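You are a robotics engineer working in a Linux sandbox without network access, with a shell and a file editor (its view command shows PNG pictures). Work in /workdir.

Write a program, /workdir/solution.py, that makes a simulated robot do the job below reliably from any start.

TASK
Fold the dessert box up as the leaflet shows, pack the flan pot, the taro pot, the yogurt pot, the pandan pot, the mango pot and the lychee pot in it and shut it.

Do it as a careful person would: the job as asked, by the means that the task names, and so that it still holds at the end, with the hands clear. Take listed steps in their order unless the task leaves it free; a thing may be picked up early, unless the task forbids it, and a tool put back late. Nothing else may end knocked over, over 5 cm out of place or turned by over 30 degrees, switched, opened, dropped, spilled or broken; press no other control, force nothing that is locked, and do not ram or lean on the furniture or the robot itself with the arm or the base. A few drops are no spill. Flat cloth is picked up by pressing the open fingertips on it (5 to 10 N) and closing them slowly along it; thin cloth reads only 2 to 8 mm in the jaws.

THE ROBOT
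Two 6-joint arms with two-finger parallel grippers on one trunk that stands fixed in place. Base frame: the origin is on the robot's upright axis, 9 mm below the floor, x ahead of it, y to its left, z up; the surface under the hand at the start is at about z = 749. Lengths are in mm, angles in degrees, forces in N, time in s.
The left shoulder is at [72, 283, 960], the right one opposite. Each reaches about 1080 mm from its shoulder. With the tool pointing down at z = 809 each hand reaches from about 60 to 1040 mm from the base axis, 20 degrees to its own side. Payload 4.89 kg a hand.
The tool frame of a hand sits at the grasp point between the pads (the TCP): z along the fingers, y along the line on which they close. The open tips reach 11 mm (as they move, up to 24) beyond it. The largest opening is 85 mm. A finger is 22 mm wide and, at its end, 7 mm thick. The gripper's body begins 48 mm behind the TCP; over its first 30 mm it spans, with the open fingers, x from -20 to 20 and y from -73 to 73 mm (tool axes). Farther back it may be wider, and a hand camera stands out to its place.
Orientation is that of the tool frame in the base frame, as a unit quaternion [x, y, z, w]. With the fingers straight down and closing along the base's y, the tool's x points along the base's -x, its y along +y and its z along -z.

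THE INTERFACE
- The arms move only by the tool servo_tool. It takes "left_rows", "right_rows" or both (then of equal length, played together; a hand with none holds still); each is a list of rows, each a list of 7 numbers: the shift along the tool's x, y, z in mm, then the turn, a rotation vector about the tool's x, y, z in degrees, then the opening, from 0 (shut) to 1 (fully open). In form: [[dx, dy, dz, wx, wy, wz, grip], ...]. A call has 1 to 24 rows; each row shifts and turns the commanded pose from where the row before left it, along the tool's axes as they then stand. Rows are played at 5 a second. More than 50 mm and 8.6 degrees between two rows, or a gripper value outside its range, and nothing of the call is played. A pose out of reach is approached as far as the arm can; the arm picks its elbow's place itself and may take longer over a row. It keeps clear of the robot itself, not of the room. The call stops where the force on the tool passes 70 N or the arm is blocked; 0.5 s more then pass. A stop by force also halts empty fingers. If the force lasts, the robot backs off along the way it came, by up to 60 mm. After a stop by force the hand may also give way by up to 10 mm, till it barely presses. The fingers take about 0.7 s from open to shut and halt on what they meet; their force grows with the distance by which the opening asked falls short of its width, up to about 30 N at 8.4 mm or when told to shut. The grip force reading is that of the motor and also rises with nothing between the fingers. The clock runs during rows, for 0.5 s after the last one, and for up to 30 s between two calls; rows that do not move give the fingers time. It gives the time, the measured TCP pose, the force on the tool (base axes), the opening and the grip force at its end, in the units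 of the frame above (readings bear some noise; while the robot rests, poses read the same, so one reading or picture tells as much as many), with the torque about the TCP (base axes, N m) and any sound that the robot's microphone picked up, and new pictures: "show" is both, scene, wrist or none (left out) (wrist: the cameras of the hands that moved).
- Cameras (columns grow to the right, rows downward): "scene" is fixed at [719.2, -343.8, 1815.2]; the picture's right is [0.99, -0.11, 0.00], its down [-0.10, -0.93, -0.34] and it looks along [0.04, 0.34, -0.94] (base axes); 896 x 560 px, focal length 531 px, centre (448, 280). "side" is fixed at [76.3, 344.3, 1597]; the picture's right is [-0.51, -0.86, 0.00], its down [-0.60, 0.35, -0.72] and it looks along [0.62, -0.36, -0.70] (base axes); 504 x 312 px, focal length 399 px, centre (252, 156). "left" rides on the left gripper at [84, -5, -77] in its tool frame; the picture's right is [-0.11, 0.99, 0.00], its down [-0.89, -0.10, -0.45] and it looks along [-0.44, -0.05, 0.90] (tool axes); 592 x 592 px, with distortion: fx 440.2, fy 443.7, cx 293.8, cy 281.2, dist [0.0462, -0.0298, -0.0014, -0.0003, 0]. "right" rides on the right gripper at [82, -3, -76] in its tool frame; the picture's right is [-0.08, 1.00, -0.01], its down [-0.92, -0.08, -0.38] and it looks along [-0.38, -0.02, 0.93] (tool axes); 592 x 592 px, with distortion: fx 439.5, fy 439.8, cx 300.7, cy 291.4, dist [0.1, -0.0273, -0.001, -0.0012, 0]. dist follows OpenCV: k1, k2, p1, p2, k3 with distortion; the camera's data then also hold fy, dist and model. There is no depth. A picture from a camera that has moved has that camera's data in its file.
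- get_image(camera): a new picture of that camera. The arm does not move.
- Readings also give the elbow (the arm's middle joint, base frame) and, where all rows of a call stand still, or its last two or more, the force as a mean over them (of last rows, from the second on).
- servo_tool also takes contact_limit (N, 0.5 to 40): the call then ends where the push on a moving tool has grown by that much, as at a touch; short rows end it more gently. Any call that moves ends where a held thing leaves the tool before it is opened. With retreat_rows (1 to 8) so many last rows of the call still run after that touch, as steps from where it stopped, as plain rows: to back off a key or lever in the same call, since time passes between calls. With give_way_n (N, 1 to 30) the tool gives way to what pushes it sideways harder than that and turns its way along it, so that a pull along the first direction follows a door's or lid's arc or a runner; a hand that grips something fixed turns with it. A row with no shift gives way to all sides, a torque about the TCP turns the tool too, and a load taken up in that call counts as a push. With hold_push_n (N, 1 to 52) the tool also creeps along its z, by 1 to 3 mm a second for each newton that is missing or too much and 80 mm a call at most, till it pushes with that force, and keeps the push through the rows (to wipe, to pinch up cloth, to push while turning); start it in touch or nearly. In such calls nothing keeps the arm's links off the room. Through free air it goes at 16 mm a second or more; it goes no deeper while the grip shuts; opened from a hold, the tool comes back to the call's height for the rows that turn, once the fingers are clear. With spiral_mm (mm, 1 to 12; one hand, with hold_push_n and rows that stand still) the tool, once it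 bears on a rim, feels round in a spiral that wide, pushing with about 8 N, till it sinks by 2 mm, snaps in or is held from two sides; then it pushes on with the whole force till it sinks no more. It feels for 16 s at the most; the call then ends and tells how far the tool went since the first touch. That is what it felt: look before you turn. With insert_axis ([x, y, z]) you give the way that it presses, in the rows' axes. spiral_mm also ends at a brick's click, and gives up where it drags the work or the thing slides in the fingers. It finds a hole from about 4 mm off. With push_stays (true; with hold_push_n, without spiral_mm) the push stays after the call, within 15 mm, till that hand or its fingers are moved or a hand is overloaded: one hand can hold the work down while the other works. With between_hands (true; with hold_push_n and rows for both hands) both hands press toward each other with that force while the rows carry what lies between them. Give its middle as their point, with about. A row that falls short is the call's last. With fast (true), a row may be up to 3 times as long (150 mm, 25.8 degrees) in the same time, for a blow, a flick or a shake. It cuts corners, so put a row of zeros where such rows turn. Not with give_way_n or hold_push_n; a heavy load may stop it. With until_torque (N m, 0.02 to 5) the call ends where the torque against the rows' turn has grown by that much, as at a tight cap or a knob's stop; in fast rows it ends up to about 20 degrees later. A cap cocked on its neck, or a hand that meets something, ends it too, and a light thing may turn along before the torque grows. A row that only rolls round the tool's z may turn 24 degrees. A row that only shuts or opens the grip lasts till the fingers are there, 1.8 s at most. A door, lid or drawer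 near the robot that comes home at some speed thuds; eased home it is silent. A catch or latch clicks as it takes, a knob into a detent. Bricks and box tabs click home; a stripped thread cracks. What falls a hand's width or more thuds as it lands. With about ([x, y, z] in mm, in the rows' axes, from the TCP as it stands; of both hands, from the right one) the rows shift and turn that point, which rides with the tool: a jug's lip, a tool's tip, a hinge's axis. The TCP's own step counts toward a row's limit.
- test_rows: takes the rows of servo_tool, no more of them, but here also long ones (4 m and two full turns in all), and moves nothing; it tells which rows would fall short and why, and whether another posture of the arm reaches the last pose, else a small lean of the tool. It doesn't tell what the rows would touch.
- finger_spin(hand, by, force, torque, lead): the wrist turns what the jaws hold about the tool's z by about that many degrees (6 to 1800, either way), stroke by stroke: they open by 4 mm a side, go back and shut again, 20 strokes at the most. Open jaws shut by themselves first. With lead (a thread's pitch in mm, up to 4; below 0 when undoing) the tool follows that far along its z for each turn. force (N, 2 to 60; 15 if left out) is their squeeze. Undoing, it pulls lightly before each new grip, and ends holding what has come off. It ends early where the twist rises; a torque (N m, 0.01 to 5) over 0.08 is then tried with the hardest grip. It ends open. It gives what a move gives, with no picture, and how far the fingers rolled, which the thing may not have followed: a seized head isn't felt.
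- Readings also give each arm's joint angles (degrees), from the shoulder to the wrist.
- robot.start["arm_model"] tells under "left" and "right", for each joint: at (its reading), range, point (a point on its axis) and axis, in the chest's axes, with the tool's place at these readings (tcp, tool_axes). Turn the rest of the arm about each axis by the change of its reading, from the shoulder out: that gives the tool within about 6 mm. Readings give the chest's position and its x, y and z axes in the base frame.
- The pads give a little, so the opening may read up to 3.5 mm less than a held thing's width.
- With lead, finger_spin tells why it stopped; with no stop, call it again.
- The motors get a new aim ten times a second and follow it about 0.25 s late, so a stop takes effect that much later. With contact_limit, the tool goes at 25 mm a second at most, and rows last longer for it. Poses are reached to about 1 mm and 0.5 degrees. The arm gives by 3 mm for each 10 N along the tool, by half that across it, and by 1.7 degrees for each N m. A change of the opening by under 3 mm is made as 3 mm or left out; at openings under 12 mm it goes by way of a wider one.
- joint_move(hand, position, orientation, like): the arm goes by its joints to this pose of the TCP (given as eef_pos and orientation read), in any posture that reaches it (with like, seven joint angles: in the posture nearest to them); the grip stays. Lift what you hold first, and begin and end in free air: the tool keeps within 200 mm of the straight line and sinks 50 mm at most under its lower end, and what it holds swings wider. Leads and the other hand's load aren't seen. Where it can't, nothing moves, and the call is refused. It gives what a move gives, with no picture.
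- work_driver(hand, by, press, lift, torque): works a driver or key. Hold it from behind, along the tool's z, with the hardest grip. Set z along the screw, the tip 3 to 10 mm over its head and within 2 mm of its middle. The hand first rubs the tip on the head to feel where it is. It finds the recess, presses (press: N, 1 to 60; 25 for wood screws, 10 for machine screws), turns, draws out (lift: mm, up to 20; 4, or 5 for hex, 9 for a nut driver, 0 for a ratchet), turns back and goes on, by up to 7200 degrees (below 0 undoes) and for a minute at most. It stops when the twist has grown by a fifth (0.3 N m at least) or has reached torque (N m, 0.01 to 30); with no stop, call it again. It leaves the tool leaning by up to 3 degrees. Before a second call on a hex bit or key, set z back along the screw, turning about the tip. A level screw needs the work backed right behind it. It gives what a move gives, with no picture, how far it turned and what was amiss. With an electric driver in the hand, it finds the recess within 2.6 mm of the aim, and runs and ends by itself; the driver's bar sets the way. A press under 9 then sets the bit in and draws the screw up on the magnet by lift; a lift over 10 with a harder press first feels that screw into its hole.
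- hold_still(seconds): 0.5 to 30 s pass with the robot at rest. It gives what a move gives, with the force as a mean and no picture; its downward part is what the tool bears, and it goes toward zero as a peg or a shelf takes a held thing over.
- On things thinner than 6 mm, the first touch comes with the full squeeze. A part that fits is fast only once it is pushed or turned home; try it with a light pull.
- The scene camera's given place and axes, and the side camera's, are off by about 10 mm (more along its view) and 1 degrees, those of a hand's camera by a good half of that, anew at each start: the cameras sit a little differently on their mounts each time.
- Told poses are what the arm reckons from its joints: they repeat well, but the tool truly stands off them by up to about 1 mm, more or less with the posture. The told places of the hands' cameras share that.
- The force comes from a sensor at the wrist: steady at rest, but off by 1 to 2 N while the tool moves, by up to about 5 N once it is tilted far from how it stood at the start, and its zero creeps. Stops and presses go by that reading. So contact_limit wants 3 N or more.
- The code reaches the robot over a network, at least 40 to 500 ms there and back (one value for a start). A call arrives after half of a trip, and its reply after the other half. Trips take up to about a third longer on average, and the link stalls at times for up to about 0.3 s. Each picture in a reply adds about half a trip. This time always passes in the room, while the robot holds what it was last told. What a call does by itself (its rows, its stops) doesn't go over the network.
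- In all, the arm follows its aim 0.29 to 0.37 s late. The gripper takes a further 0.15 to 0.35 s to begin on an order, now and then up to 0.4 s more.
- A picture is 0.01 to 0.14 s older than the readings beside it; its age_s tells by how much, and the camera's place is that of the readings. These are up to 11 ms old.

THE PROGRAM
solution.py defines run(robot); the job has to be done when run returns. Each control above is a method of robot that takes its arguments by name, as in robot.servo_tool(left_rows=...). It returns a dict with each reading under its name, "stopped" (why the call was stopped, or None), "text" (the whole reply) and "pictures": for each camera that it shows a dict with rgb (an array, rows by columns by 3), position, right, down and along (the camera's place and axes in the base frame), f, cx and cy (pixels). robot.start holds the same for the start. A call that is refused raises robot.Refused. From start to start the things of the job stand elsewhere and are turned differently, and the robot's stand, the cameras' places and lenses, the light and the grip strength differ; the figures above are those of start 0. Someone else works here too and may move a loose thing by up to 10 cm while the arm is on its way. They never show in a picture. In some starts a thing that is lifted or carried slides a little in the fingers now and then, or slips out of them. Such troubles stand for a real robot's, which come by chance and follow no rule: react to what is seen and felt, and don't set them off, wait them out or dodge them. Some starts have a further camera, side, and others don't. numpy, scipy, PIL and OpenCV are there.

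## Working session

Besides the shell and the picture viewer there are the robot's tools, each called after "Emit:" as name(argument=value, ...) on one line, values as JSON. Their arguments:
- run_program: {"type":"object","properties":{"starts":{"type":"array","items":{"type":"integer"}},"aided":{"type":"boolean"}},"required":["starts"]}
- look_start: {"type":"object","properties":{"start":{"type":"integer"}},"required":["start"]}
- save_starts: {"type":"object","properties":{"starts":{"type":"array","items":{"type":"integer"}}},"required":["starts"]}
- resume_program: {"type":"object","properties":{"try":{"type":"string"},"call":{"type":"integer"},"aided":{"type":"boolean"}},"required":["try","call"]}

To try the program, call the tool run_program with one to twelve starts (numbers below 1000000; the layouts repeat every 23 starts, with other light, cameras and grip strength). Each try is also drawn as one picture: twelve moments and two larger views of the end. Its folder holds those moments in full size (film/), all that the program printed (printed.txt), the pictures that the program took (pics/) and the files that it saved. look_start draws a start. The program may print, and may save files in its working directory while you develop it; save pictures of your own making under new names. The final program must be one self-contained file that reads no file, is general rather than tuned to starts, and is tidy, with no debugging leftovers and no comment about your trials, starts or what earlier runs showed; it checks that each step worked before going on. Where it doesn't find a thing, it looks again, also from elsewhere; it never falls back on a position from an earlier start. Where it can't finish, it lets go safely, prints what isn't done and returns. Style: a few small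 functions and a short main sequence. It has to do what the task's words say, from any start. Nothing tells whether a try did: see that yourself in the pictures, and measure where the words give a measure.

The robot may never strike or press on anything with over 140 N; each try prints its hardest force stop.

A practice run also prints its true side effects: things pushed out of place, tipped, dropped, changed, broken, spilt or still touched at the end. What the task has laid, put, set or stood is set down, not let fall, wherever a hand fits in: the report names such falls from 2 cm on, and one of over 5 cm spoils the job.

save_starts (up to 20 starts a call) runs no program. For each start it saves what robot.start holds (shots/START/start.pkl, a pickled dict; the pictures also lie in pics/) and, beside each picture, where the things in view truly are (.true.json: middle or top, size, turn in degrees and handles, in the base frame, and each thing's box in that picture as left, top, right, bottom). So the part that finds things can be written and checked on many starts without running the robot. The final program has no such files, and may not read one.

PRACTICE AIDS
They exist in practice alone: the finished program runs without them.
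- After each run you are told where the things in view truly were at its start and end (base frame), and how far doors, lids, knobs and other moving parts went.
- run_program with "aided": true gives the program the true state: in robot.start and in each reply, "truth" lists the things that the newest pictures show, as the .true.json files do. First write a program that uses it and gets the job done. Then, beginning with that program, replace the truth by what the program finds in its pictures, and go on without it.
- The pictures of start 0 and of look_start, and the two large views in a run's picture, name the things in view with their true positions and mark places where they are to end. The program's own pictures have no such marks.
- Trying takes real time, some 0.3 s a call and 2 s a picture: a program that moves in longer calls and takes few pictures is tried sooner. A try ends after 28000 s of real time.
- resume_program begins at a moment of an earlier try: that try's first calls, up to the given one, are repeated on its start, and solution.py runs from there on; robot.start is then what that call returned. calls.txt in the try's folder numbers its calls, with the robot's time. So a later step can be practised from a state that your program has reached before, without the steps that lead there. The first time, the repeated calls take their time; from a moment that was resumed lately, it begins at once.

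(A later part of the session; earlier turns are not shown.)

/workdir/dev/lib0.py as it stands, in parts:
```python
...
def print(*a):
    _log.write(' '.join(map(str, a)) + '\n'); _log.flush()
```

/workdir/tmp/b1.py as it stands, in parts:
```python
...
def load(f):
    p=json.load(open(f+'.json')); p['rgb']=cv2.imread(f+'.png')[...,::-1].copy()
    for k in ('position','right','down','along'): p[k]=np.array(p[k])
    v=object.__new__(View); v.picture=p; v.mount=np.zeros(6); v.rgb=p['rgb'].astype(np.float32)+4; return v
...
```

```bash
cd /workdir && cat src/c_see.py src/d_plan.py
```

```text
# ---------------------------------------------------------------- seeing

CELL, CORNER = 2.0, np.array([380.0, -900.0, 0.0])
GRID = CORNER + CELL * np.stack(np.meshgrid(range(400), range(900), 0, indexing="ij"), -1)[:, :, 0]
PATCH = GRID[:140, :140] - GRID[70, 70]


class View:
    """A hand camera's picture with the fingers masked. `mount` corrects the camera's told place and turn."""

    def __init__(self, picture, hand, pose, mount):
        self.picture, self.hand, self.mount = picture, hand, mount
        self.rgb = picture["rgb"].astype(np.float32) + 4
        self.pose = pose  #D
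        tcp, axes = tcp_of(pose)
        for side in (-1, 1):
            finger = [(x, side * y, z) for x in (-23, 23) for y, z in ((pose[6] / 2 - 5, 17), (pose[6] / 2 + 17, 17), (20, -60), (85, -60))]
            hull = cv2.convexHull(self.pixels(tcp + finger @ axes.T).astype(np.int32))
            cv2.fillConvexPoly(self.rgb, hull, (np.nan,) * 3)

    def place(self):
        axes = np.column_stack([self.picture[k] for k in ("right", "down", "along")])
        return self.picture["position"] + axes @ self.mount[:3], axes @ turn(self.mount[3:])

    def pixels(self, points):
        at, axes = self.place()
        rays, lens = (points - at) @ axes, self.picture
        x, y = np.moveaxis(rays[..., :2] / np.maximum(rays[..., 2:], 1), -1, 0)
        k1, k2, p1, p2, k3 = lens["dist"]
        r2 = np.minimum(x * x + y * y, 1.2)
        bulge = 1 + r2 * (k1 + r2 * (k2 + r2 * k3)) + 2 * (p1 * y + p2 * x).clip(-0.1, 0.1)
        return np.stack([lens["cx"] + lens["f"] * (x * bulge + p2 * r2), lens["cy"] + lens["fy"] * (y * bulge + p1 * r2)], -1)

    def colours(self, points):
        """The colours seen at a 2D array of points, NaN where they are out of sight."""
        return cv2.remap(self.rgb, self.pixels(points).astype(np.float32), None, cv2.INTER_LINEAR,
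                         borderMode=cv2.BORDER_CONSTANT, borderValue=(np.nan,) * 3)

    def rims(self, points, outward, reach, contrast=1.35):
        """How far outward of each point bright gives way to dark, NaN where it doesn't within `reach`."""
        steps = np.linspace(-reach, reach, 61)
        bright = self.colours(points[:, None] + steps[:, None] * outward[:, None]).min(-1)
        drop = -ndimage.gaussian_filter1d(bright, 2.5, order=1)
        best = np.nan_to_num(drop).argmax(1)
        rows, around = np.arange(len(best)), np.pad(bright, ((0, 0), (10, 10)), "edge")
        clear = (around[rows, best] > contrast * around[rows, best + 20]) & (abs(steps[best]) < 0.9 * reach)
        return np.where(clear & np.isfinite(bright).all(1), steps[best], np.nan)


def mosaic(layers, reduce=np.nanmedian):
    with warnings.catch_warnings():
        warnings.simplefilter("ignore")
        return reduce(list(layers), 0)


def filled(polygons):
    mask = np.zeros(GRID.shape[:2], np.uint8)
    for polygon in polygons:
        cv2.fillPoly(mask, [((polygon - CORNER)[:, 1::-1] / CELL).round().astype(np.int32)], 1)
    return mask > 0


def distance_from(mask):
    return CELL * ndimage.distance_transform_edt(~mask)


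def rim_points(box, parts):
    """Points along these parts' rims, and the outward direction at each."""
    points, outward = [], []
    for part in parts:
        corners, typical = box.outline(part), TYPICAL.outline(part)
        for a, b, length in zip(corners, corners[1:], apart(typical[:-1], typical[1:])):
            for k in np.linspace(0, 1, int(length / 8) + 1)[1:-1]:
                points.append(a + k * (b - a))
                outward.append((b[1] - a[1], a[0] - b[0], 0))
    points, outward = (np.vstack([x, x * MIRROR]) for x in (points, outward))
    return box.at(points), unit(outward) @ box.axes.T


def rim_offsets(view, box, parts, reach):
    """The silhouette of these parts as the view should show it, and how far outward it is really seen."""
    points, outward = rim_points(box, parts)
    points[np.sum((view.place()[0] - points) * outward, 1) > 0, 2] = box.origin[2]
    return points, outward, view.rims(points, outward, reach)


def rim_share(views, box, parts):
    """The share of these parts' rims that is seen where it should be."""
    return np.any([abs(rim_offsets(view, box, parts, 8)[2]) < 2.5 for view in views], 0).mean()


def fit_box(views, box, parts, reaches, free):
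    """Lays the box's outline on the rims seen. `free` says how far each of these may give: the box's
    x, y, z and yaw, its three sizes and the two cameras' mounts. Also gives the share of the rim found."""
    mounts = {view.hand: view.mount for view in views}
    first = np.hstack([box.origin, box.yaw, box.w, box.d, box.h, *mounts.values()])
    give = np.pad(free, (0, 19))[:len(first)]
    change = np.zeros(np.count_nonzero(give))

    def changed(by):
        values = first.copy()
        values[give > 0] += by * give[give > 0]
        for mount, new in zip(mounts.values(), values[7:].reshape(-1, 6)):
            mount[:] = new
        return Box(values[:3], *values[3:7])

    def misses(by):
        points, outward = rim_points(changed(by), parts)
        result = [0.3 * by]
        for view, found, rays, drop in sightings:
            at, axes = view.place()
            rays = rays @ axes.T
            seen = at + rays * ((points[found, 2] - drop - at[2]) / rays[:, 2])[:, None]
            result.append(np.sum((seen - points[found]) * outward[found], 1))
        return np.hstack(result)

    for reach in reaches:
        sightings = []
        for view in views:
            points, outward, offsets = rim_offsets(view, box, parts, reach)
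            found, (at, axes) = np.isfinite(offsets), view.place()
            drop = rim_points(box, parts)[0][:, 2] - points[:, 2]
            sightings.append((view, found, (points + offsets[:, None] * outward - at)[found] @ axes, drop[found]))
        change = least_squares(misses, change, loss="cauchy", f_scale=reach ** 2 / 30, ftol=1e-4).x
        box = changed(change)
    return box, rim_share(views, box, parts)


def spot_blank(views, level):
    """The likeliest pose of the flat blank, either way round, by a bright band inside its rim and a dark one outside."""
    grid = GRID[::2, ::2] + level * UP
    seen = mosaic(np.log(view.colours(grid).min(-1)) for view in views)
    seen, best = np.nan_to_num(seen - np.nanmedian(seen)), []
    for yaw in range(0, 360, 5):
        inside = filled([TYPICAL.placed(MIDDLE, GRID[200, 200], yaw).shape()])[20:381:2, 20:381:2]
        bands = [mask & (distance_from(~mask) < 12) for mask in (inside, ~inside)]
        score = cv2.filter2D(seen, -1, bands[0] / bands[0].sum() - bands[1] / bands[1].sum(), borderType=cv2.BORDER_CONSTANT)
        best.append((score.max(), yaw, grid.reshape(-1, 3)[score.argmax()]))
    _, yaw, at = max(best)
    return [TYPICAL.placed(MIDDLE, at, yaw + flip) for flip in (0, 180)]


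def best_fit(views, guesses, parts, free=(30, 30, 0, 10)):
    return max((fit_box(views, guess, parts, (30, 15, 8, 4), free) for guess in guesses), key=lambda fit: fit[1])


def ring_score(view, grid):
    """Near 1 where edges run all round a point of the grid, at a pot's radius and height."""
    shade = np.log(view.colours(grid + POT_HEIGHT * UP).min(-1) + 20)
    slope = sum(k * ndimage.gaussian_filter(shade, 1, order, truncate=2) for k, order in ((1, (1, 0)), (1j, (0, 1))))
    edges = np.nan_to_num(slope ** 2) / (np.nan_to_num(abs(slope)) ** 2 + 0.02 ** 2)
    offset = CELL * np.add.outer(np.arange(-16, 17), 1j * np.arange(-16, 17))
    ring = np.clip(4 - abs(abs(offset) - POT_RADIUS + 1), 0, 1)
    return fftconvolve(edges, ring / ring.sum() * np.exp(-2j * np.angle(offset)), "same").real


def peaks(score, grid):
    found = (score == ndimage.maximum_filter(score, 31)) & (score > 0.6)
    return list(grid[found][np.argsort(-score[found])])


def fit_rim(view, pot):
    """The place and the width of a pot that stands near `pot`."""
    ways, radius = heading(np.arange(0, 360, 6)), POT_RADIUS
    for reach in (7, 3):
        offsets = view.rims(pot + POT_HEIGHT * UP + radius * ways, ways, reach, 1.06)
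        fit = least_squares(lambda p: np.nan_to_num(ways[:, :2] @ p[:2] + p[2] - offsets), np.zeros(3), loss="cauchy").x
        pot, radius = pot + [fit[0], fit[1], 0], radius + fit[2]
    return pot, 2 * radius


def light_blob(view, grid, free):
    """The points of the largest patch that is lighter than the free table top around it."""
    shade = np.log(view.colours(grid + POT_HEIGHT * UP) + 20)
    free, blur = free[..., None] & np.isfinite(shade), partial(ndimage.gaussian_filter, sigma=(20, 20, 0))
    light = (free & (shade - blur(np.where(free, shade, 0)) / blur(free + 1e-9) > 0.25)).any(-1)
    disc = apart(GRID[:9, :9], GRID[4, 4]) < 4.5 * CELL
    solid = ndimage.binary_fill_holes(ndimage.binary_closing(light, disc))
    patches = ndimage.label(solid & ndimage.binary_dilation(ndimage.binary_opening(solid, disc), disc))[0]
    return grid[patches == 1 + np.bincount(patches.ravel(), minlength=2)[1:].argmax()]


def lid_side(blob):
    """For the top view of a pot on its side, the direction of its wider end. None if it looks round."""
    offsets = blob - blob.mean(0)
    _, (length, breadth, _), (across, along, _) = np.linalg.svd(offsets, full_matrices=False)
    log("blob", len(blob), breadth / length, np.mean((offsets @ along) * (offsets @ across) ** 2), bearing(along))  #D
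    return along * np.sign((offsets @ along) @ (offsets @ across) ** 2) if breadth < 0.77 * length else None


class Table(Frame):
    """A frame on the table's near edge, with U into the table; where its top is free and where the pots stand."""

    def __init__(self, views, box):
        self.grid = GRID + box.origin[2] * UP
        rough = mosaic(ndimage.gaussian_gradient_magnitude(np.log(view.colours(self.grid).mean(-1) + 20), 1, truncate=2)
                       for view in views)
        blank = filled([box.shape()])
        patches = ndimage.label(ndimage.binary_opening((rough < 0.015) & ~blank, iterations=5))[0]
        bare = np.isin(patches, np.flatnonzero(np.bincount(patches[distance_from(blank) < 60]) > 400)) & (patches > 0)
        slope, ahead = near_edge(bare)
        super().__init__([ahead - 2 * CELL, 0, box.origin[2]], -np.degrees(np.arctan(slope)))
        self.room = distance_from(cv2.morphologyEx(np.uint8(~bare & ~blank), cv2.MORPH_OPEN, np.ones((45, 45))) > 0)
        self.top = filled([GRID[bare][cv2.convexHull(np.float32(GRID[bare][:, :2]), returnPoints=False)[:, 0]]])
        self.pots, self.off_box = self.find_pots(views)[:POTS], distance_from(blank)

    def find_pots(self, views):
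        return peaks(np.max([ring_score(view, self.grid) for view in views], 0) * self.top, self.grid)

    def under(self, point):
        return np.append(point[:2], self.origin[2])

    def clearance(self, points, but=None):
        """How far points are from the end of the free table top, from the box and from all pots but one."""
        cells = np.moveaxis((points - CORNER)[..., :2] / CELL, -1, 0)
        room = ndimage.map_coordinates(np.minimum(self.room, self.off_box), cells, order=0)
        return np.min([room] + [apart(points, pot) - POT_RADIUS for i, pot in enumerate(self.pots) if i != but], 0)


def near_edge(bare):
    """The line x(y) on which the bare table top begins."""
    columns = np.flatnonzero(bare.any(0))
    x, y, _ = GRID[bare.argmax(0)[columns], columns].T
    lines = [np.polyfit(y[[i, j]], x[[i, j]], 1) for i in range(0, len(y), 15) for j in range(i + 60, len(y), 15)]
    near = max((abs(np.polyval(line, y) - x) < 3 for line in lines), key=np.sum, default=0)
    need(np.sum(near) > 120, "the table's edge was not found")
    return np.polyfit(y[near], x[near], 1)


def survey(arms, inward=0):
    arms.rise()
    views = []
    for x, y, lean in ((650, 615, 0), (840, 615, -9), (840, 435, -9), (840, 255, -9), (690, 255, 0)):
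        views += arms.look({hand: hand_pose([x, (y - inward) * SIGN[hand], 1120], (lean, 0), -90 * SIGN[hand], FULL_GAP)
                            for hand in HANDS})
    return views


def nearer_hand(point):
    return "left" if point[1] > 0 else "right"


def touch_level(arms, box):
    hand = nearer_hand(box.origin)
    arms.rest(OTHER[hand])
    arms.travel(hand, hand_pose(box.at(28 * UP), roll=-60 * SIGN[hand]), box.origin[2] + 100)
    need(not arms.shift(hand, -55 * UP, speed=20, contact_limit=5), "the table was not felt")
    level = arms.measured(hand)[2] - 2.3
    arms.lift(hand, 40)
    return level


def close_views(arms, box, hand):
    """The hand's own end of the blank from three sides, which shows how its camera really sits."""
    arms.rest(OTHER[hand])
    over = box.at(MIDDLE + 110 * box.facing(V, SIGN[hand] * V) + 220 * UP)
    ahead = bearing(over - arm_base(hand))
    over -= max(0, apart(over, arm_base(hand)) - 850) * heading(ahead)
    return [arms.look({hand: hand_pose(over, roll=ahead + roll * SIGN[hand], gap=FULL_GAP)})[0] for roll in (-100, 0, 100)]


def measure(arms):
    """Finds the blank and its sizes, the table and the pots."""
    for attempt in range(3):
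        views = survey(arms, 55 * attempt)
        box, found = best_fit(views, spot_blank(views, 745), FLAT, (30, 30, 10, 10, 10, 10, 5))
        note(arms, "coarse", box, found)  #D
        if found < 0.5:
            continue
        box.origin[2] = touch_level(arms, box)
        first = nearer_hand(box.origin)
        close = close_views(arms, box, first) + close_views(arms, box, OTHER[first])
        box, _ = fit_box(views + close, box, FLAT, (20, 12, 7, 4), (30, 30, 0, 10, 10, 10, 5) + 2 * (4, 4, 8, 0.5, 0.5, 0.5))
        keep(arms, views=views, close=close, box=box); note(arms, "fine", box, rim_share(close, box, FLAT), rim_share(views, box, FLAT), arms.mounts)  #D
        if min(rim_share(close, box, FLAT), rim_share(views, box, FLAT)) > 0.6:
            table = Table(views, box)
            note(arms, "table", None, table.origin, table.yaw, pot_errors(arms, table))  #D
            if len(table.pots) == POTS:
                return box, table
    raise Trouble("the blank and the six pots were not all found")


def box_views(arms, box, middle=0 * V, height=250):
    arms.rise()
    return arms.look({hand: hand_pose(box.at(middle + height * UP) + 130 * SIGN[hand] * V, roll=-90 * SIGN[hand], gap=FULL_GAP)
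                      for hand in HANDS})


def locate(arms, box, parts):
    """Finds the box where it should be; failing that, from higher up and all around that place."""
    around = [box.placed(0 * U, box.at(45 * (x * U + y * V)), box.yaw + spin)
              for x in range(-2, 3) for y in range(-2, 3) for spin in (-15, 15)]
    middle, height = (MIDDLE, 330) if "lid" in parts else (0 * V, 250)
    for higher, guesses in ((0, [box]), (50, around)):
        seen, found = best_fit(box_views(arms, box, middle, height + higher), guesses, parts)
        note(arms, "locate", seen, found, box.local(seen.origin))  #D
        if found > 0.55:
            return seen
    raise Trouble("the box was lost from sight")


# ---------------------------------------------------------------- planning

def overhang(box, table):
    """The side and the end of the blank that lie toward the table's edge, and the hand at that end."""
    side, end = (box.facing(axis, -table.axes @ U) for axis in (U, V))
    return side, end, nearer_hand(box.axes @ end @ table.axes)


class Stops:
    """Where the box lies in turn, `along` the table's edge, so that what is folded next juts out over it."""

    def __init__(self, box, table, along):
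        def lying(point, depth, spin):
            return box.placed(point, table.at(depth * U + along * V), table.yaw + spin)

        side, end, _ = overhang(box, table)
        jut = box.axes @ (MIDDLE - (box.w + box.h) * side - 10 * end) @ table.axes @ U
        self.side_out = lying(MIDDLE, jut - 37, box.yaw - table.yaw)
        self.front_out = lying(0 * V, 25, -90)
        self.halfway = lying(MIDDLE, 90, 0 if box.axes @ V @ table.axes @ V > 0 else 180)
        self.lid_out = lying((box.d + box.h + box.lid - 60) * V, 0, 90)
        self.packing = lying(box.d * V, 10, 90)

    def sweep(self, box):
        """A map of how far each place is from all that the box and the low fingers pass over."""
        legs = ((box, self.side_out, FLAT), (self.side_out, self.front_out, FLAT), (self.front_out, self.halfway, OPEN),
                (self.halfway, self.lid_out, OPEN))
        ears = self.front_out.at(np.array([U + V, U - V, -U - V, V - U]) * [box.w + 85, box.d + 55, 0])
        return distance_from(filled([ears] + [b.shape(parts) for start, goal, parts in legs for b in start.way_to(goal)]))

    def far_strain(self, hand):
        side = self.lid_out.side(hand)
        return strain(hand, self.lid_out.pose(70 * side - 7 * V, 0 * U, side))

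    def strain(self):
        packing = [strain(hand, self.packing.pose(-30 * self.packing.side(hand) - 55 * V, 0 * U, V)) for hand in HANDS]
        return max(*packing, min(map(self.far_strain, HANDS)))


def pot_hands(table):
    """The hand for each pot: half of them lie toward either side."""
    middle = np.median([pot[1] for pot in table.pots])
    return [nearer_hand(pot - middle * V) for pot in table.pots]


def parking(table, sweep):
    """Free places for the pots that are in the way or hard to reach, and how cramped these are."""
    grid, clear = table.grid[::4, ::4], sweep[::4, ::4]
    moves, cramped = [], 0
    for i, (pot, hand) in enumerate(zip(table.pots, pot_hands(table))):
        if clear.flat[apart(grid, pot).argmin()] > POT_RADIUS + 20 and apart(pot, arm_base(hand)) < 860:
            continue
        stretch = apart(grid, arm_base(hand))
        room = np.min([clear, table.clearance(grid, i), 890 - stretch, stretch - 380]
                      + [apart(grid, spot) - POT_RADIUS for _, _, spot in moves], 0)
        best = (30 * np.minimum(room, 62) - apart(grid, pot)).argmax()
        moves.append((i, hand, grid.reshape(-1, 3)[best]))
        cramped += max(0, 60 - room.flat[best])
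    return moves, cramped


def plan(box, table):
    """The place along the edge that both hands reach, clear of the leaflet and with the fewest pots in the way."""
    plans = []
    for along in range(-240, 241, 15):
        stops = Stops(box, table, along)
        if stops.strain() < 1.015:
            sweep = stops.sweep(box)
            moves, cramped = parking(table, sweep)
            behind = table.room[(sweep == 0) & (table.local(table.grid)[..., 0] > 280) & ~filled([box.shape()])]
            tight = max(0, 15 - behind.min(initial=15)) + np.sqrt(np.sum(behind == 0)) + 1500 * max(0, stops.strain() - 0.99)
            plans.append((10 * len(moves) + cramped + tight + apart(box.origin, stops.side_out.origin) / 30, along, stops, moves))
    need(plans, "the table is out of reach")
    log("plan", min(plans)[:2], [(i, hand, spot[:2]) for i, hand, spot in min(plans)[3]])  #D
    return min(plans)[2:]
```

```bash
cd /workdir && ls runs/046_start99 && grep -n -E "took|crack|put" runs/046_start99/log.txt | cut -c1-260; grep -n -E "^ *(29[0-4]|33[1-5])" runs/046_start99/calls.txt | cut -c1-400
```

```text
box.pkl
calls.txt
close.pkl
film
film.png
log.txt
marks.pkl
pics
printed.txt
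returns.pkl
shut.pkl
shutbox.pkl
solution.py
table.pkl
views.pkl
5:#39 t79 took 2 l [983.2 249.3] 696.00 roll 215 w 45.24 43.20 20.60
6:#41 t84 put [ 0.1 -0.6  0.7] [-0.7 -0.5 -1.5] 41.60 None
7:#49 t99 took 4 l [664.9 263.5] 884.00 roll 305 w 45.88 41.90 16.30
8:#51 t103 put [0.4 0.1 0.7] [-0.6 -0.1  0.6] 41.90 stopped in row 6 (left hand): the force on the tool changed by as much as was asked; the commanded pose now lies on the row's line, as far along as the tool got
9:#60 t122 took 0 r [1019.6 -210.6] 1019.57 roll 170 w 45.07 42.40 20.50
10:#62 t127 put [-0.3 -0.4  0.2] [0. 1. 3.] 42.40 None
11:#70 t142 took 3 r [ 937.9 -394.5] -356.00 roll 70 w 45.76 41.90 11.70
12:#72 t146 put [-0.   0.   0.6] [ 0.  -0.1  0. ] 41.90 stopped in row 6 (right hand): the force on the tool changed by as much as was asked; the commanded pose now lies on the row's line, as far along as the tool got
69:#282 t715 took 5 l [834.3 299.8] 380.00 roll 0 w 45.99 41.30 19.10
70:#284 t722 put [0.9 0.8 0.5] [0.1 1.  0.5] 41.90 None
71:   >>#293 heard: crack
72:#293 t742 took 3 r [ 883.1 -408.8] -356.00 roll 330 w 44.47 41.30 22.80
73:#295 t750 put [ 1.7 -0.9 -0.1] [0.3 0.8 0.4] 41.30 stopped in row 6 (right hand): the force on the tool changed by as much as was asked; the commanded pose now lies on the row's line, as far along as the tool got
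74:#303 t764 took 1 r [ 696.4 -361. ] -324.00 roll 45 w 45.16 45.10 42.40
75:#305 t770 put [-0.2  0.2  1.3] [ 0.  -1.1  0.8] 45.10 stopped in row 6 (right hand): the force on the tool changed by as much as was asked; the commanded pose now lies on the row's line, as far along as the tool got
76:#313 t785 took 0 r [ 875.9 -324.8] 875.86 roll 135 w 44.36 41.60 24.80
77:#315 t792 put [-0.  -0.5  2. ] [0.4 0.5 0.4] 41.60 stopped in row 6 (right hand): the force on the tool changed by as much as was asked; the commanded pose now lies on the row's line, as far along as the tool got
78:#324 t811 took 4 l [668.3 291.6] 884.00 roll 225 w 44.35 42.40 30.80
79:#326 t817 put [1.2 0.4 0.3] [-0.7  0.7 -0.8] 41.60 stopped in row 6 (left hand): the force on the tool changed by as much as was asked; the commanded pose now lies on the row's line, as far along as the tool got
80:   >>#334 heard: crack
81:#334 t832 took 2 l [885.2 380.1] 633.45 roll 290 w 43.97 40.00 22.00
82:#336 t839 put [-0.3  0.6  1.1] [-0.2  0.5  0.6] 40.30 stopped in row 6 (left hand): the force on the tool changed by as much as was asked; the commanded pose now lies on the row's line, as far along as the tool got
290:290 736.2 s get_image
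291:291 737.9 s servo_tool
292:292 739.9 s servo_tool
293:293 741.5 s servo_tool
294:294 747.5 s servo_tool
331:331 826.0 s get_image
332:332 827.7 s servo_tool
333:333 829.9 s servo_tool
334:334 831.7 s servo_tool
335:335 837.1 s servo_tool
```

```bash
cd /workdir && grep -l "crack" runs/*/log.txt runs/*/printed.txt 2>/dev/null; python3 - <<'E'
import pickle,json,glob
r=pickle.load(open('runs/046_start99/marks.pkl','rb'))
print(type(r), len(r))
E
cat runs/046_start99/printed.txt | tail -30 | cut -c1-400; cat dev/build.py; ls dev
```

```text
runs/046_start99/log.txt
<class 'list'> 67
import sys,glob,re
# build.py final | build.py dbg [main-override.py]
mode=sys.argv[1]; parts=sorted(glob.glob('/workdir/src/*.py'))
s=''.join(open(p).read() for p in parts)
if mode=='final': s=''.join(l for l in s.splitlines(True) if not l.rstrip().endswith('#D'))
else: s+=open('/workdir/dev/dbg2.py').read()+''.join(open(f).read() if f.endswith('.py') else f+'\n' for f in sys.argv[2:])
open('/workdir/solution.py','w').write(s); compile(s,'solution.py','exec'); print(len(s.splitlines()),'lines')
build.py
core.py
dbg.py
dbg2.py
e1.py
e10.py
e11.py
e12.py
e13.py
e14.py
e15.py
e16.py
e2.py
e3.py
e4.py
e5.py
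e6.py
e7.py
e8.py
e9.py
fold.py
fold_A.py
last.sh
lib0.py
lookdata.py
m1.py
mont.py
off.py
old
pack.py
sub.py
sum.py
t_tip.py
tail.sh
truth.py
vis.py
```

```bash
cd /workdir && cat dev/dbg2.py; cat runs/046_start99/printed.txt | head; python3 - <<'E'
import json,glob
for s in (7,30):
    for f in sorted(glob.glob(f'shots/{s}/pics/*scene*.true.json'))[:1]:
        d=json.load(open(f))
        print(f)
        items=d if isinstance(d,list) else d.get('things',d)
        for t in items:
            print(str(t)[:300])
E
```

```text
import pickle
np.set_printoptions(precision=1, suppress=True, linewidth=200)
_log = open('log.txt', 'w')
def log(*a):
    _log.write(' '.join(f'{x:.2f}' if isinstance(x, (float, np.floating)) else str(x) for x in a) + '\n'); _log.flush()
class Spy:
    def __init__(s, robot):
        s.r = robot; s.start = robot.start; s.Refused = robot.Refused; s.T = {}; s.n = 0; s.fresh = set(); s.kept = {}; s.see(robot.start)
    def see(s, r):
        tr = r.get('truth') or []
        if isinstance(tr, dict): tr = tr['things']
        for t in tr: s.T[t['name'].replace('dessert box ', '')] = t
        s.fresh = {t['name'].replace('dessert box ', '') for t in tr}
    def __getattr__(s, name):
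        def call(**kw):
            r = getattr(s.r, name)(**kw); s.n += 1; s.see(r)
            if name != 'get_image':
                for l in r['text'].split('\n'):
                    if l and not l.startswith(('t:', 'left_', 'right_', 'chest', 'left joints', 'right joints', 'hardest', 'stops so')) and 'by as much as was asked' not in l: log(f'   >>#{s.n}', l[:200])
            return r
        return call
def head(arms): return f"#{arms.robot.n} t{arms.reply['t']:.0f}"
def ang(arms, tag, *cams):
    s = arms.robot
    if not s.T or SKIP: return
    fresh = set()
    for c in cams or ('scene',):
        s.get_image(camera=c); fresh |= s.fresh
    b = s.T['dessert box']
    log(head(arms), 'ANG', tag, *[f"{''.join(w[0] for w in n.split())}={t['now']:.0f}" for n, t in sorted(s.T.items()) if 'now' in t and n in fresh and abs(t['now']) > .5], '|', np.array([*b['centre'], b['yaw'], b['tilt']]))
def note(arms, tag, box, *rest):
    if SKIP: return
    b = arms.robot.T.get('dessert box')
    log(head(arms), tag, *([] if box is None else [box.origin, box.yaw, np.array([box.w, box.d, box.h])] + (['TRUE', box.local(np.array(b['centre']))[:2], wrapped(b['yaw'] - box.yaw)] if b else [])), *rest)
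def st(arms, box, tag, *hands):
    if mark(arms, tag.split()[0]): return
    log(head(arms), tag, *[f"{h[0]} {box.local(arms.measured(h)[:3])} e{(arms.measured(h) - arms.aim[h])[:3] @ box.axes} F{arms.force(h) @ box.axes} g{arms.gap(h)}" for h in hands or HANDS])
def plain(x):
    if isinstance(x, View): return ('View', x.picture, x.hand, x.pose, x.mount)
    if isinstance(x, Frame): return (type(x).__name__, {k: v for k, v in x.__dict__.items() if k != 'grid'})
    return [plain(y) for y in x] if isinstance(x, list) else x
def keep(arms, **kw):
    if SKIP: return
    for k, v in kw.items(): pickle.dump(plain(v), open(f'{k}.pkl', 'wb'))
def pot_errors(arms, table):
    tp = np.array([t['centre'] for k, t in arms.robot.T.items() if k.endswith('pot')])
    return np.array([apart(tp, p).min() for p in table.pots]) if len(tp) else np.array(table.pots)[:, :2].ravel()

# ---- resume support: RESUME = (folder, call); the call has to be that of an st(...) line, or of a measure/locate/move_pot return
import copy
RESUME = None; SKIP = []; SNAP = {'marks': [], 'returns': {}}; COUNT = {}; STATE = {}
def unplain(x):
    if isinstance(x, list): return [unplain(y) for y in x]
    if isinstance(x, tuple) and x and isinstance(x[0], str):
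        o = object.__new__(globals()[x[0]]); o.__dict__.update(copy.deepcopy(x[1]))
        if x[0] == 'Table': o.grid = GRID + o.origin[2] * UP
        return o
    return x
def mark(arms, key):
    COUNT[key] = COUNT.get(key, 0) + 1
    if SKIP:
        if key == 'press': arms.clicks = 2
        if SKIP[0][:2] == (key, COUNT[key]):
            _, _, n, aim, mounts, pots, T = SKIP.pop()
            arms.aim, arms.mounts, STATE['table'].pots[:] = aim, mounts, pots
            arms.robot.n = n; arms.robot.T = {**T, **arms.robot.T} if 'truth' in arms.robot.start else {}
            log('RESUMED at', key, COUNT[key], n)
        return True
    SNAP['marks'].append(copy.deepcopy((key, COUNT[key], arms.robot.n, arms.aim, arms.mounts, STATE['table'].pots, arms.robot.T)))
    pickle.dump(SNAP['marks'], open('marks.pkl', 'wb'))
def recorded(f):
    name = f.__name__
    def g(arms, *a, **k):
        rets = SNAP['returns'].setdefault(name, [])
        if SKIP: r = unplain(rets[COUNT.get(name, 0)])
        else:
            r = f(arms, *a, **k); del rets[COUNT.get(name, 0):]
            rets.append(copy.deepcopy(plain(list(r) if isinstance(r, tuple) else r)))
        pickle.dump(SNAP['returns'], open('returns.pkl', 'wb'))
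        if name == 'measure': STATE['table'] = r[1]
        mark(arms, name)
        return r
    return g
measure, locate, move_pot = map(recorded, (measure, locate, move_pot))
def skippable(f, value=None):
    return lambda *a, **k: value if SKIP else f(*a, **k)
need, box_views = skippable(need), skippable(box_views); pots_in = skippable(pots_in, [])
Arms.move_both, Arms.wait = skippable(Arms.move_both, True), skippable(Arms.wait)
_run = run
def run(robot):
    if RESUME:
        folder = '/workdir/runs/' + RESUME[0]
        marks = pickle.load(open(folder + '/marks.pkl', 'rb'))
        k = max(i for i, m in enumerate(marks) if m[2] == RESUME[1])
        SNAP.update(marks=marks[:k + 1], returns=pickle.load(open(folder + '/returns.pkl', 'rb'))); SKIP.append(copy.deepcopy(marks[k]))
    try: _run(robot)
    except Halt: log('HALT')
class Halt(Exception): pass
def halt(*a, **k): raise Halt()
shots/7/pics/000_scene.true.json
{'name': 'dessert box', 'centre': [762.0, 18.0, 735.0], 'size': [212.0, 161.0, 3.0], 'yaw': 169.0, 'tilt': 0, 'foot_top_z': [734.0, 737.0], 'box': [352, 262, 473, 408]}
{'name': 'flan pot', 'centre': [697.0, -361.0, 745.0], 'size': [46.0, 46.0, 23.0], 'yaw': -146.0, 'tilt': 0, 'foot_top_z': [734.0, 756.0], 'box': [620, 264, 650, 292]}
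{'name': 'dessert box inside', 'top': [762.0, 16.0, 737.0], 'size': [185.0, 124.0], 'yaw': 169.0}
{'name': 'taro pot', 'centre': [836.0, 301.0, 745.0], 'size': [46.0, 46.0, 23.0], 'yaw': 54.0, 'tilt': 0, 'foot_top_z': [734.0, 756.0], 'box': [218, 345, 249, 374]}
{'name': 'yogurt pot', 'centre': [984.0, 250.0, 745.0], 'size': [46.0, 46.0, 23.0], 'yaw': -53.0, 'tilt': 0, 'foot_top_z': [734.0, 756.0], 'box': [216, 251, 246, 279]}
{'name': 'pandan pot', 'centre': [939.0, -393.0, 745.0], 'size': [46.0, 46.0, 23.0], 'yaw': 134.0, 'tilt': 0, 'foot_top_z': [734.0, 756.0], 'box': [576, 131, 604, 160]}
{'name': 'mango pot', 'centre': [666.0, 263.0, 745.0], 'size': [46.0, 46.0, 23.0], 'yaw': -154.0, 'tilt': 0, 'foot_top_z': [734.0, 756.0], 'box': [277, 434, 307, 464]}
{'name': 'lychee pot', 'centre': [1020.0, -211.0, 745.0], 'size': [46.0, 46.0, 23.0], 'yaw': -120.0, 'tilt': 0, 'foot_top_z': [734.0, 756.0], 'box': [462, 130, 489, 158]}
{'name': 'dessert box right front ear', 'centre': [655.0, 150.0, 735.0], 'handles': [[663.0, 173.0, 735.0]], 'moves': 'turns', 'axis': [0.98, -0.2, 0.0], 'pivot': [648.0, 119.0, 735.0], 'now': -0.0, 'shut_open': [90.0, 0.0], 'box': [339, 409, 384, 442]}
{'name': 'dessert box right lid wing', 'centre': [603.0, -164.0, 735.0], 'handles': [[584.0, -176.0, 735.0]], 'moves': 'turns', 'axis': [0.2, 0.98, 0.0], 'pivot': [622.0, -165.0, 735.0], 'now': 0.0, 'shut_open': [90.0, 0.0], 'box': [506, 358, 587, 394]}
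{'name': 'dessert box inner wall', 'centre': [794.0, 177.0, 735.0], 'handles': [[797.0, 193.0, 735.0]], 'moves': 'turns', 'axis': [0.98, -0.2, 0.0], 'pivot': [789.0, 153.0, 735.0], 'now': -0.0, 'shut_open': [90.0, 0.0], 'box': [291, 290, 341, 417]}
{'name': 'dessert box right side', 'centre': [633.0, 43.0, 735.0], 'moves': 'turns', 'axis': [0.2, 0.98, 0.0], 'pivot': [658.0, 38.0, 735.0], 'now': 0.0, 'shut_open': [90.0, 0.0], 'box': [378, 386, 478, 437]}
{'name': 'dessert box wall top', 'centre': [788.0, 149.0, 735.0], 'moves': 'turns', 'axis': [0.98, -0.2, 0.0], 'pivot': [788.0, 146.0, 735.0], 'now': -0.0, 'shut_open': [90.0, 0.0], 'box': [319, 289, 345, 413]}
{'name': 'dessert box right back ear', 'centre': [613.0, -60.0, 735.0], 'handles': [[612.0, -82.0, 735.0]], 'moves': 'turns', 'axis': [-0.98, 0.2, 0.0], 'pivot': [618.0, -32.0, 735.0], 'now': 0.0, 'shut_open': [90.0, 0.0], 'box': [471, 381, 510, 416]}
{'name': 'dessert box front wall', 'centre': [783.0, 121.0, 735.0], 'moves': 'turns', 'axis': [0.98, -0.2, 0.0], 'pivot': [778.0, 97.0, 735.0], 'now': -0.0, 'shut_open': [90.0, 0.0], 'box': [322, 281, 376, 415]}
{'name': 'dessert box lid', 'centre': [721.0, -185.0, 735.0], 'moves': 'turns', 'axis': [-0.98, 0.2, 0.0], 'pivot': [736.0, -111.0, 735.0], 'now': 0.0, 'shut_open': [90.0, 0.0], 'box': [476, 240, 591, 377]}
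shots/30/pics/000_scene.true.json
{'name': 'dessert box', 'centre': [762.0, 18.0, 735.0], 'size': [212.0, 161.0, 3.0], 'yaw': 169.0, 'tilt': 0, 'foot_top_z': [734.0, 737.0], 'box': [381, 265, 498, 385]}
{'name': 'flan pot', 'centre': [697.0, -361.0, 745.0], 'size': [46.0, 46.0, 23.0], 'yaw': -146.0, 'tilt': 0, 'foot_top_z': [734.0, 756.0], 'box': [555, 203, 576, 217]}
{'name': 'dessert box inside', 'top': [762.0, 16.0, 737.0], 'size': [185.0, 124.0], 'yaw': 169.0}
{'name': 'taro pot', 'centre': [836.0, 301.0, 745.0], 'size': [46.0, 46.0, 23.0], 'yaw': 54.0, 'tilt': 0, 'foot_top_z': [734.0, 756.0], 'box': [314, 392, 338, 414]}
{'name': 'yogurt pot', 'centre': [984.0, 250.0, 745.0], 'size': [46.0, 46.0, 23.0], 'yaw': -53.0, 'tilt': 0, 'foot_top_z': [734.0, 756.0], 'box': [281, 329, 304, 350]}
{'name': 'pandan pot', 'centre': [939.0, -393.0, 745.0], 'size': [46.0, 46.0, 23.0], 'yaw': 134.0, 'tilt': 0, 'foot_top_z': [734.0, 756.0], 'box': [481, 135, 501, 156]}
{'name': 'mango pot', 'centre': [666.0, 263.0, 745.0], 'size': [46.0, 46.0, 23.0], 'yaw': -154.0, 'tilt': 0, 'foot_top_z': [734.0, 756.0], 'box': [386, 431, 403, 454]}
{'name': 'lychee pot', 'centre': [1020.0, -211.0, 745.0], 'size': [46.0, 46.0, 23.0], 'yaw': -120.0, 'tilt': 0, 'foot_top_z': [734.0, 756.0], 'box': [407, 170, 426, 190]}
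{'name': 'dessert box right front ear', 'centre': [655.0, 150.0, 735.0], 'handles': [[663.0, 173.0, 735.0]], 'moves': 'turns', 'axis': [0.98, -0.2, 0.0], 'pivot': [648.0, 119.0, 735.0], 'now': -0.0, 'shut_open': [90.0, 0.0], 'box': [419, 385, 456, 418]}
{'name': 'dessert box lid flap', 'centre': [703.0, -279.0, 735.0], 'handles': [[700.0, -293.0, 735.0]], 'moves': 'turns', 'axis': [-0.98, 0.2, 0.0], 'pivot': [707.0, -259.0, 735.0], 'now': 0.0, 'shut_open': [90.0, 0.0], 'box': [507, 208, 573, 276]}
{'name': 'dessert box lid', 'centre': [721.0, -185.0, 735.0], 'moves': 'turns', 'axis': [-0.98, 0.2, 0.0], 'pivot': [736.0, -111.0, 735.0], 'now': 0.0, 'shut_open': [90.0, 0.0], 'box': [456, 213, 565, 320]}
{'name': 'dessert box right lid wing', 'centre': [603.0, -164.0, 735.0], 'handles': [[584.0, -176.0, 735.0]], 'moves': 'turns', 'axis': [0.2, 0.98, 0.0], 'pivot': [622.0, -165.0, 735.0], 'now': 0.0, 'shut_open': [90.0, 0.0], 'box': [516, 280, 569, 323]}
{'name': 'dessert box right side', 'centre': [633.0, 43.0, 735.0], 'moves': 'turns', 'axis': [0.2, 0.98, 0.0], 'pivot': [658.0, 38.0, 735.0], 'now': 0.0, 'shut_open': [90.0, 0.0], 'box': [442, 338, 512, 403]}
{'name': 'dessert box wall top', 'centre': [788.0, 149.0, 735.0], 'moves': 'turns', 'axis': [0.98, -0.2, 0.0], 'pivot': [788.0, 146.0, 735.0], 'now': -0.0, 'shut_open': [90.0, 0.0], 'box': [362, 325, 421, 401]}
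{'name': 'dessert box front wall', 'centre': [783.0, 121.0, 735.0], 'moves': 'turns', 'axis': [0.98, -0.2, 0.0], 'pivot': [778.0, 97.0, 735.0], 'now': -0.0, 'shut_open': [90.0, 0.0], 'box': [363, 310, 441, 401]}
{'name': 'dessert box inner wall', 'centre': [794.0, 177.0, 735.0], 'handles': [[797.0, 193.0, 735.0]], 'moves': 'turns', 'axis': [0.98, -0.2, 0.0], 'pivot': [789.0, 153.0, 735.0], 'now': -0.0, 'shut_open': [90.0, 0.0], 'box': [345, 327, 419, 415]}
```

```bash
cd /workdir && grep -h "took" runs/04[056]_start*/log.txt | awk '{n=NF; printf "%s %.1f %.1f\n",$(n-2),$(n-2)-$(n-1),$n}' | sort -k3 -n | awk '{a[NR]=$0} END{for(i=1;i<=NR;i+=int(NR/40)+1) print a[i]; print a[NR], NR}'; for s in 92 93 95 97 98 99 101 106 111 113 114; do echo -n "$s: "; grep -h took runs/046_start$s/log.txt | awk '{n=NF; printf "%s%.0f/%.1f/%.0f ",$5,$(n-2),$(n-2)-$(n-1),$n}'; echo; done
```

```text
50.96 4.2 8.1
48.90 2.5 12.0
48.14 3.0 12.4
45.03 1.8 12.8
49.04 3.0 13.1
48.06 3.0 13.5
52.12 2.4 13.7
49.05 2.2 14.0
48.77 2.0 14.5
46.99 0.9 14.7
47.00 0.9 15.1
47.94 2.3 15.4
50.32 2.3 15.6
48.71 3.1 15.9
50.04 1.7 16.0
44.58 1.6 16.3
45.11 1.5 16.4
49.85 2.8 16.4
46.06 1.3 16.6
48.40 2.4 16.7
49.73 0.5 16.8
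50.62 1.8 16.9
46.96 2.6 17.3
49.06 2.4 18.1
44.88 1.7 18.6
47.29 2.1 18.9
50.87 2.9 19.4
48.77 2.4 19.8
45.07 2.7 20.5
45.53 2.3 20.7
51.72 0.1 21.3
50.78 0.2 23.2
45.21 1.6 24.3
49.32 1.0 24.7
46.09 -0.6 25.2
48.90 0.9 25.6
44.59 -0.2 28.2
50.44 -0.7 34.9
45.16 0.1 42.4 228
92: r47/2.0/24 r47/-0.5/40 r47/3.2/16 l48/3.6/13 r47/3.1/21 r47/-0.3/40 r47/2.4/19 l47/3.1/16 l47/2.6/17 
93: l52/-0.4/22 r51/1.6/16 l52/2.4/14 r51/1.5/17 r51/1.4/17 r51/2.0/15 l51/-0.8/25 l51/2.3/15 
95: l50/0.3/29 l50/3.2/24 l50/2.5/24 r49/2.2/28 r50/3.2/25 l50/2.4/25 r50/2.3/24 r49/2.1/28 r49/2.3/25 l49/2.3/27 l49/-0.3/25 
97: l49/0.0/22 r49/2.5/16 l50/3.3/14 r49/3.0/17 r49/3.3/16 r49/2.8/15 l49/0.7/30 l49/2.4/18 
98: l49/1.6/16 l50/2.4/13 l49/0.5/20 r50/2.9/12 r49/1.7/12 r49/2.2/14 l49/2.2/16 l49/2.7/14 
99: l45/2.0/21 l46/4.0/16 r45/2.7/20 r46/3.9/12 l46/4.7/19 r44/3.2/23 r45/0.1/42 r44/2.8/25 l44/2.0/31 l44/4.0/22 
101: l46/1.2/19 l46/0.2/25 l47/1.6/16 r46/1.6/18 l47/1.8/17 r47/1.8/17 r46/1.2/19 r46/1.0/21 l46/-0.6/27 l46/1.4/18 
106: l49/2.5/12 l51/4.2/8 l50/1.3/18 l51/2.2/18 r49/2.0/14 r49/2.5/14 r49/2.7/12 l49/3.1/10 l50/2.7/12 
111: l48/2.5/16 r48/2.4/17 r49/3.1/16 r48/2.8/17 r49/0.9/26 l49/3.0/16 r49/0.9/26 r48/2.0/20 r48/2.4/17 l48/2.2/20 l48/2.3/17 
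113: l51/0.2/23 l50/2.3/16 r50/1.7/17 r50/1.9/16 r50/1.9/16 l50/1.7/16 l50/-0.6/23 l50/-0.6/24 
114: l50/1.7/20 r51/2.5/19 r51/2.9/19 r51/2.8/19 l51/2.3/21 r50/2.7/16 r50/2.3/19 r51/2.7/20 l50/-0.7/35 l50/2.8/18 
```

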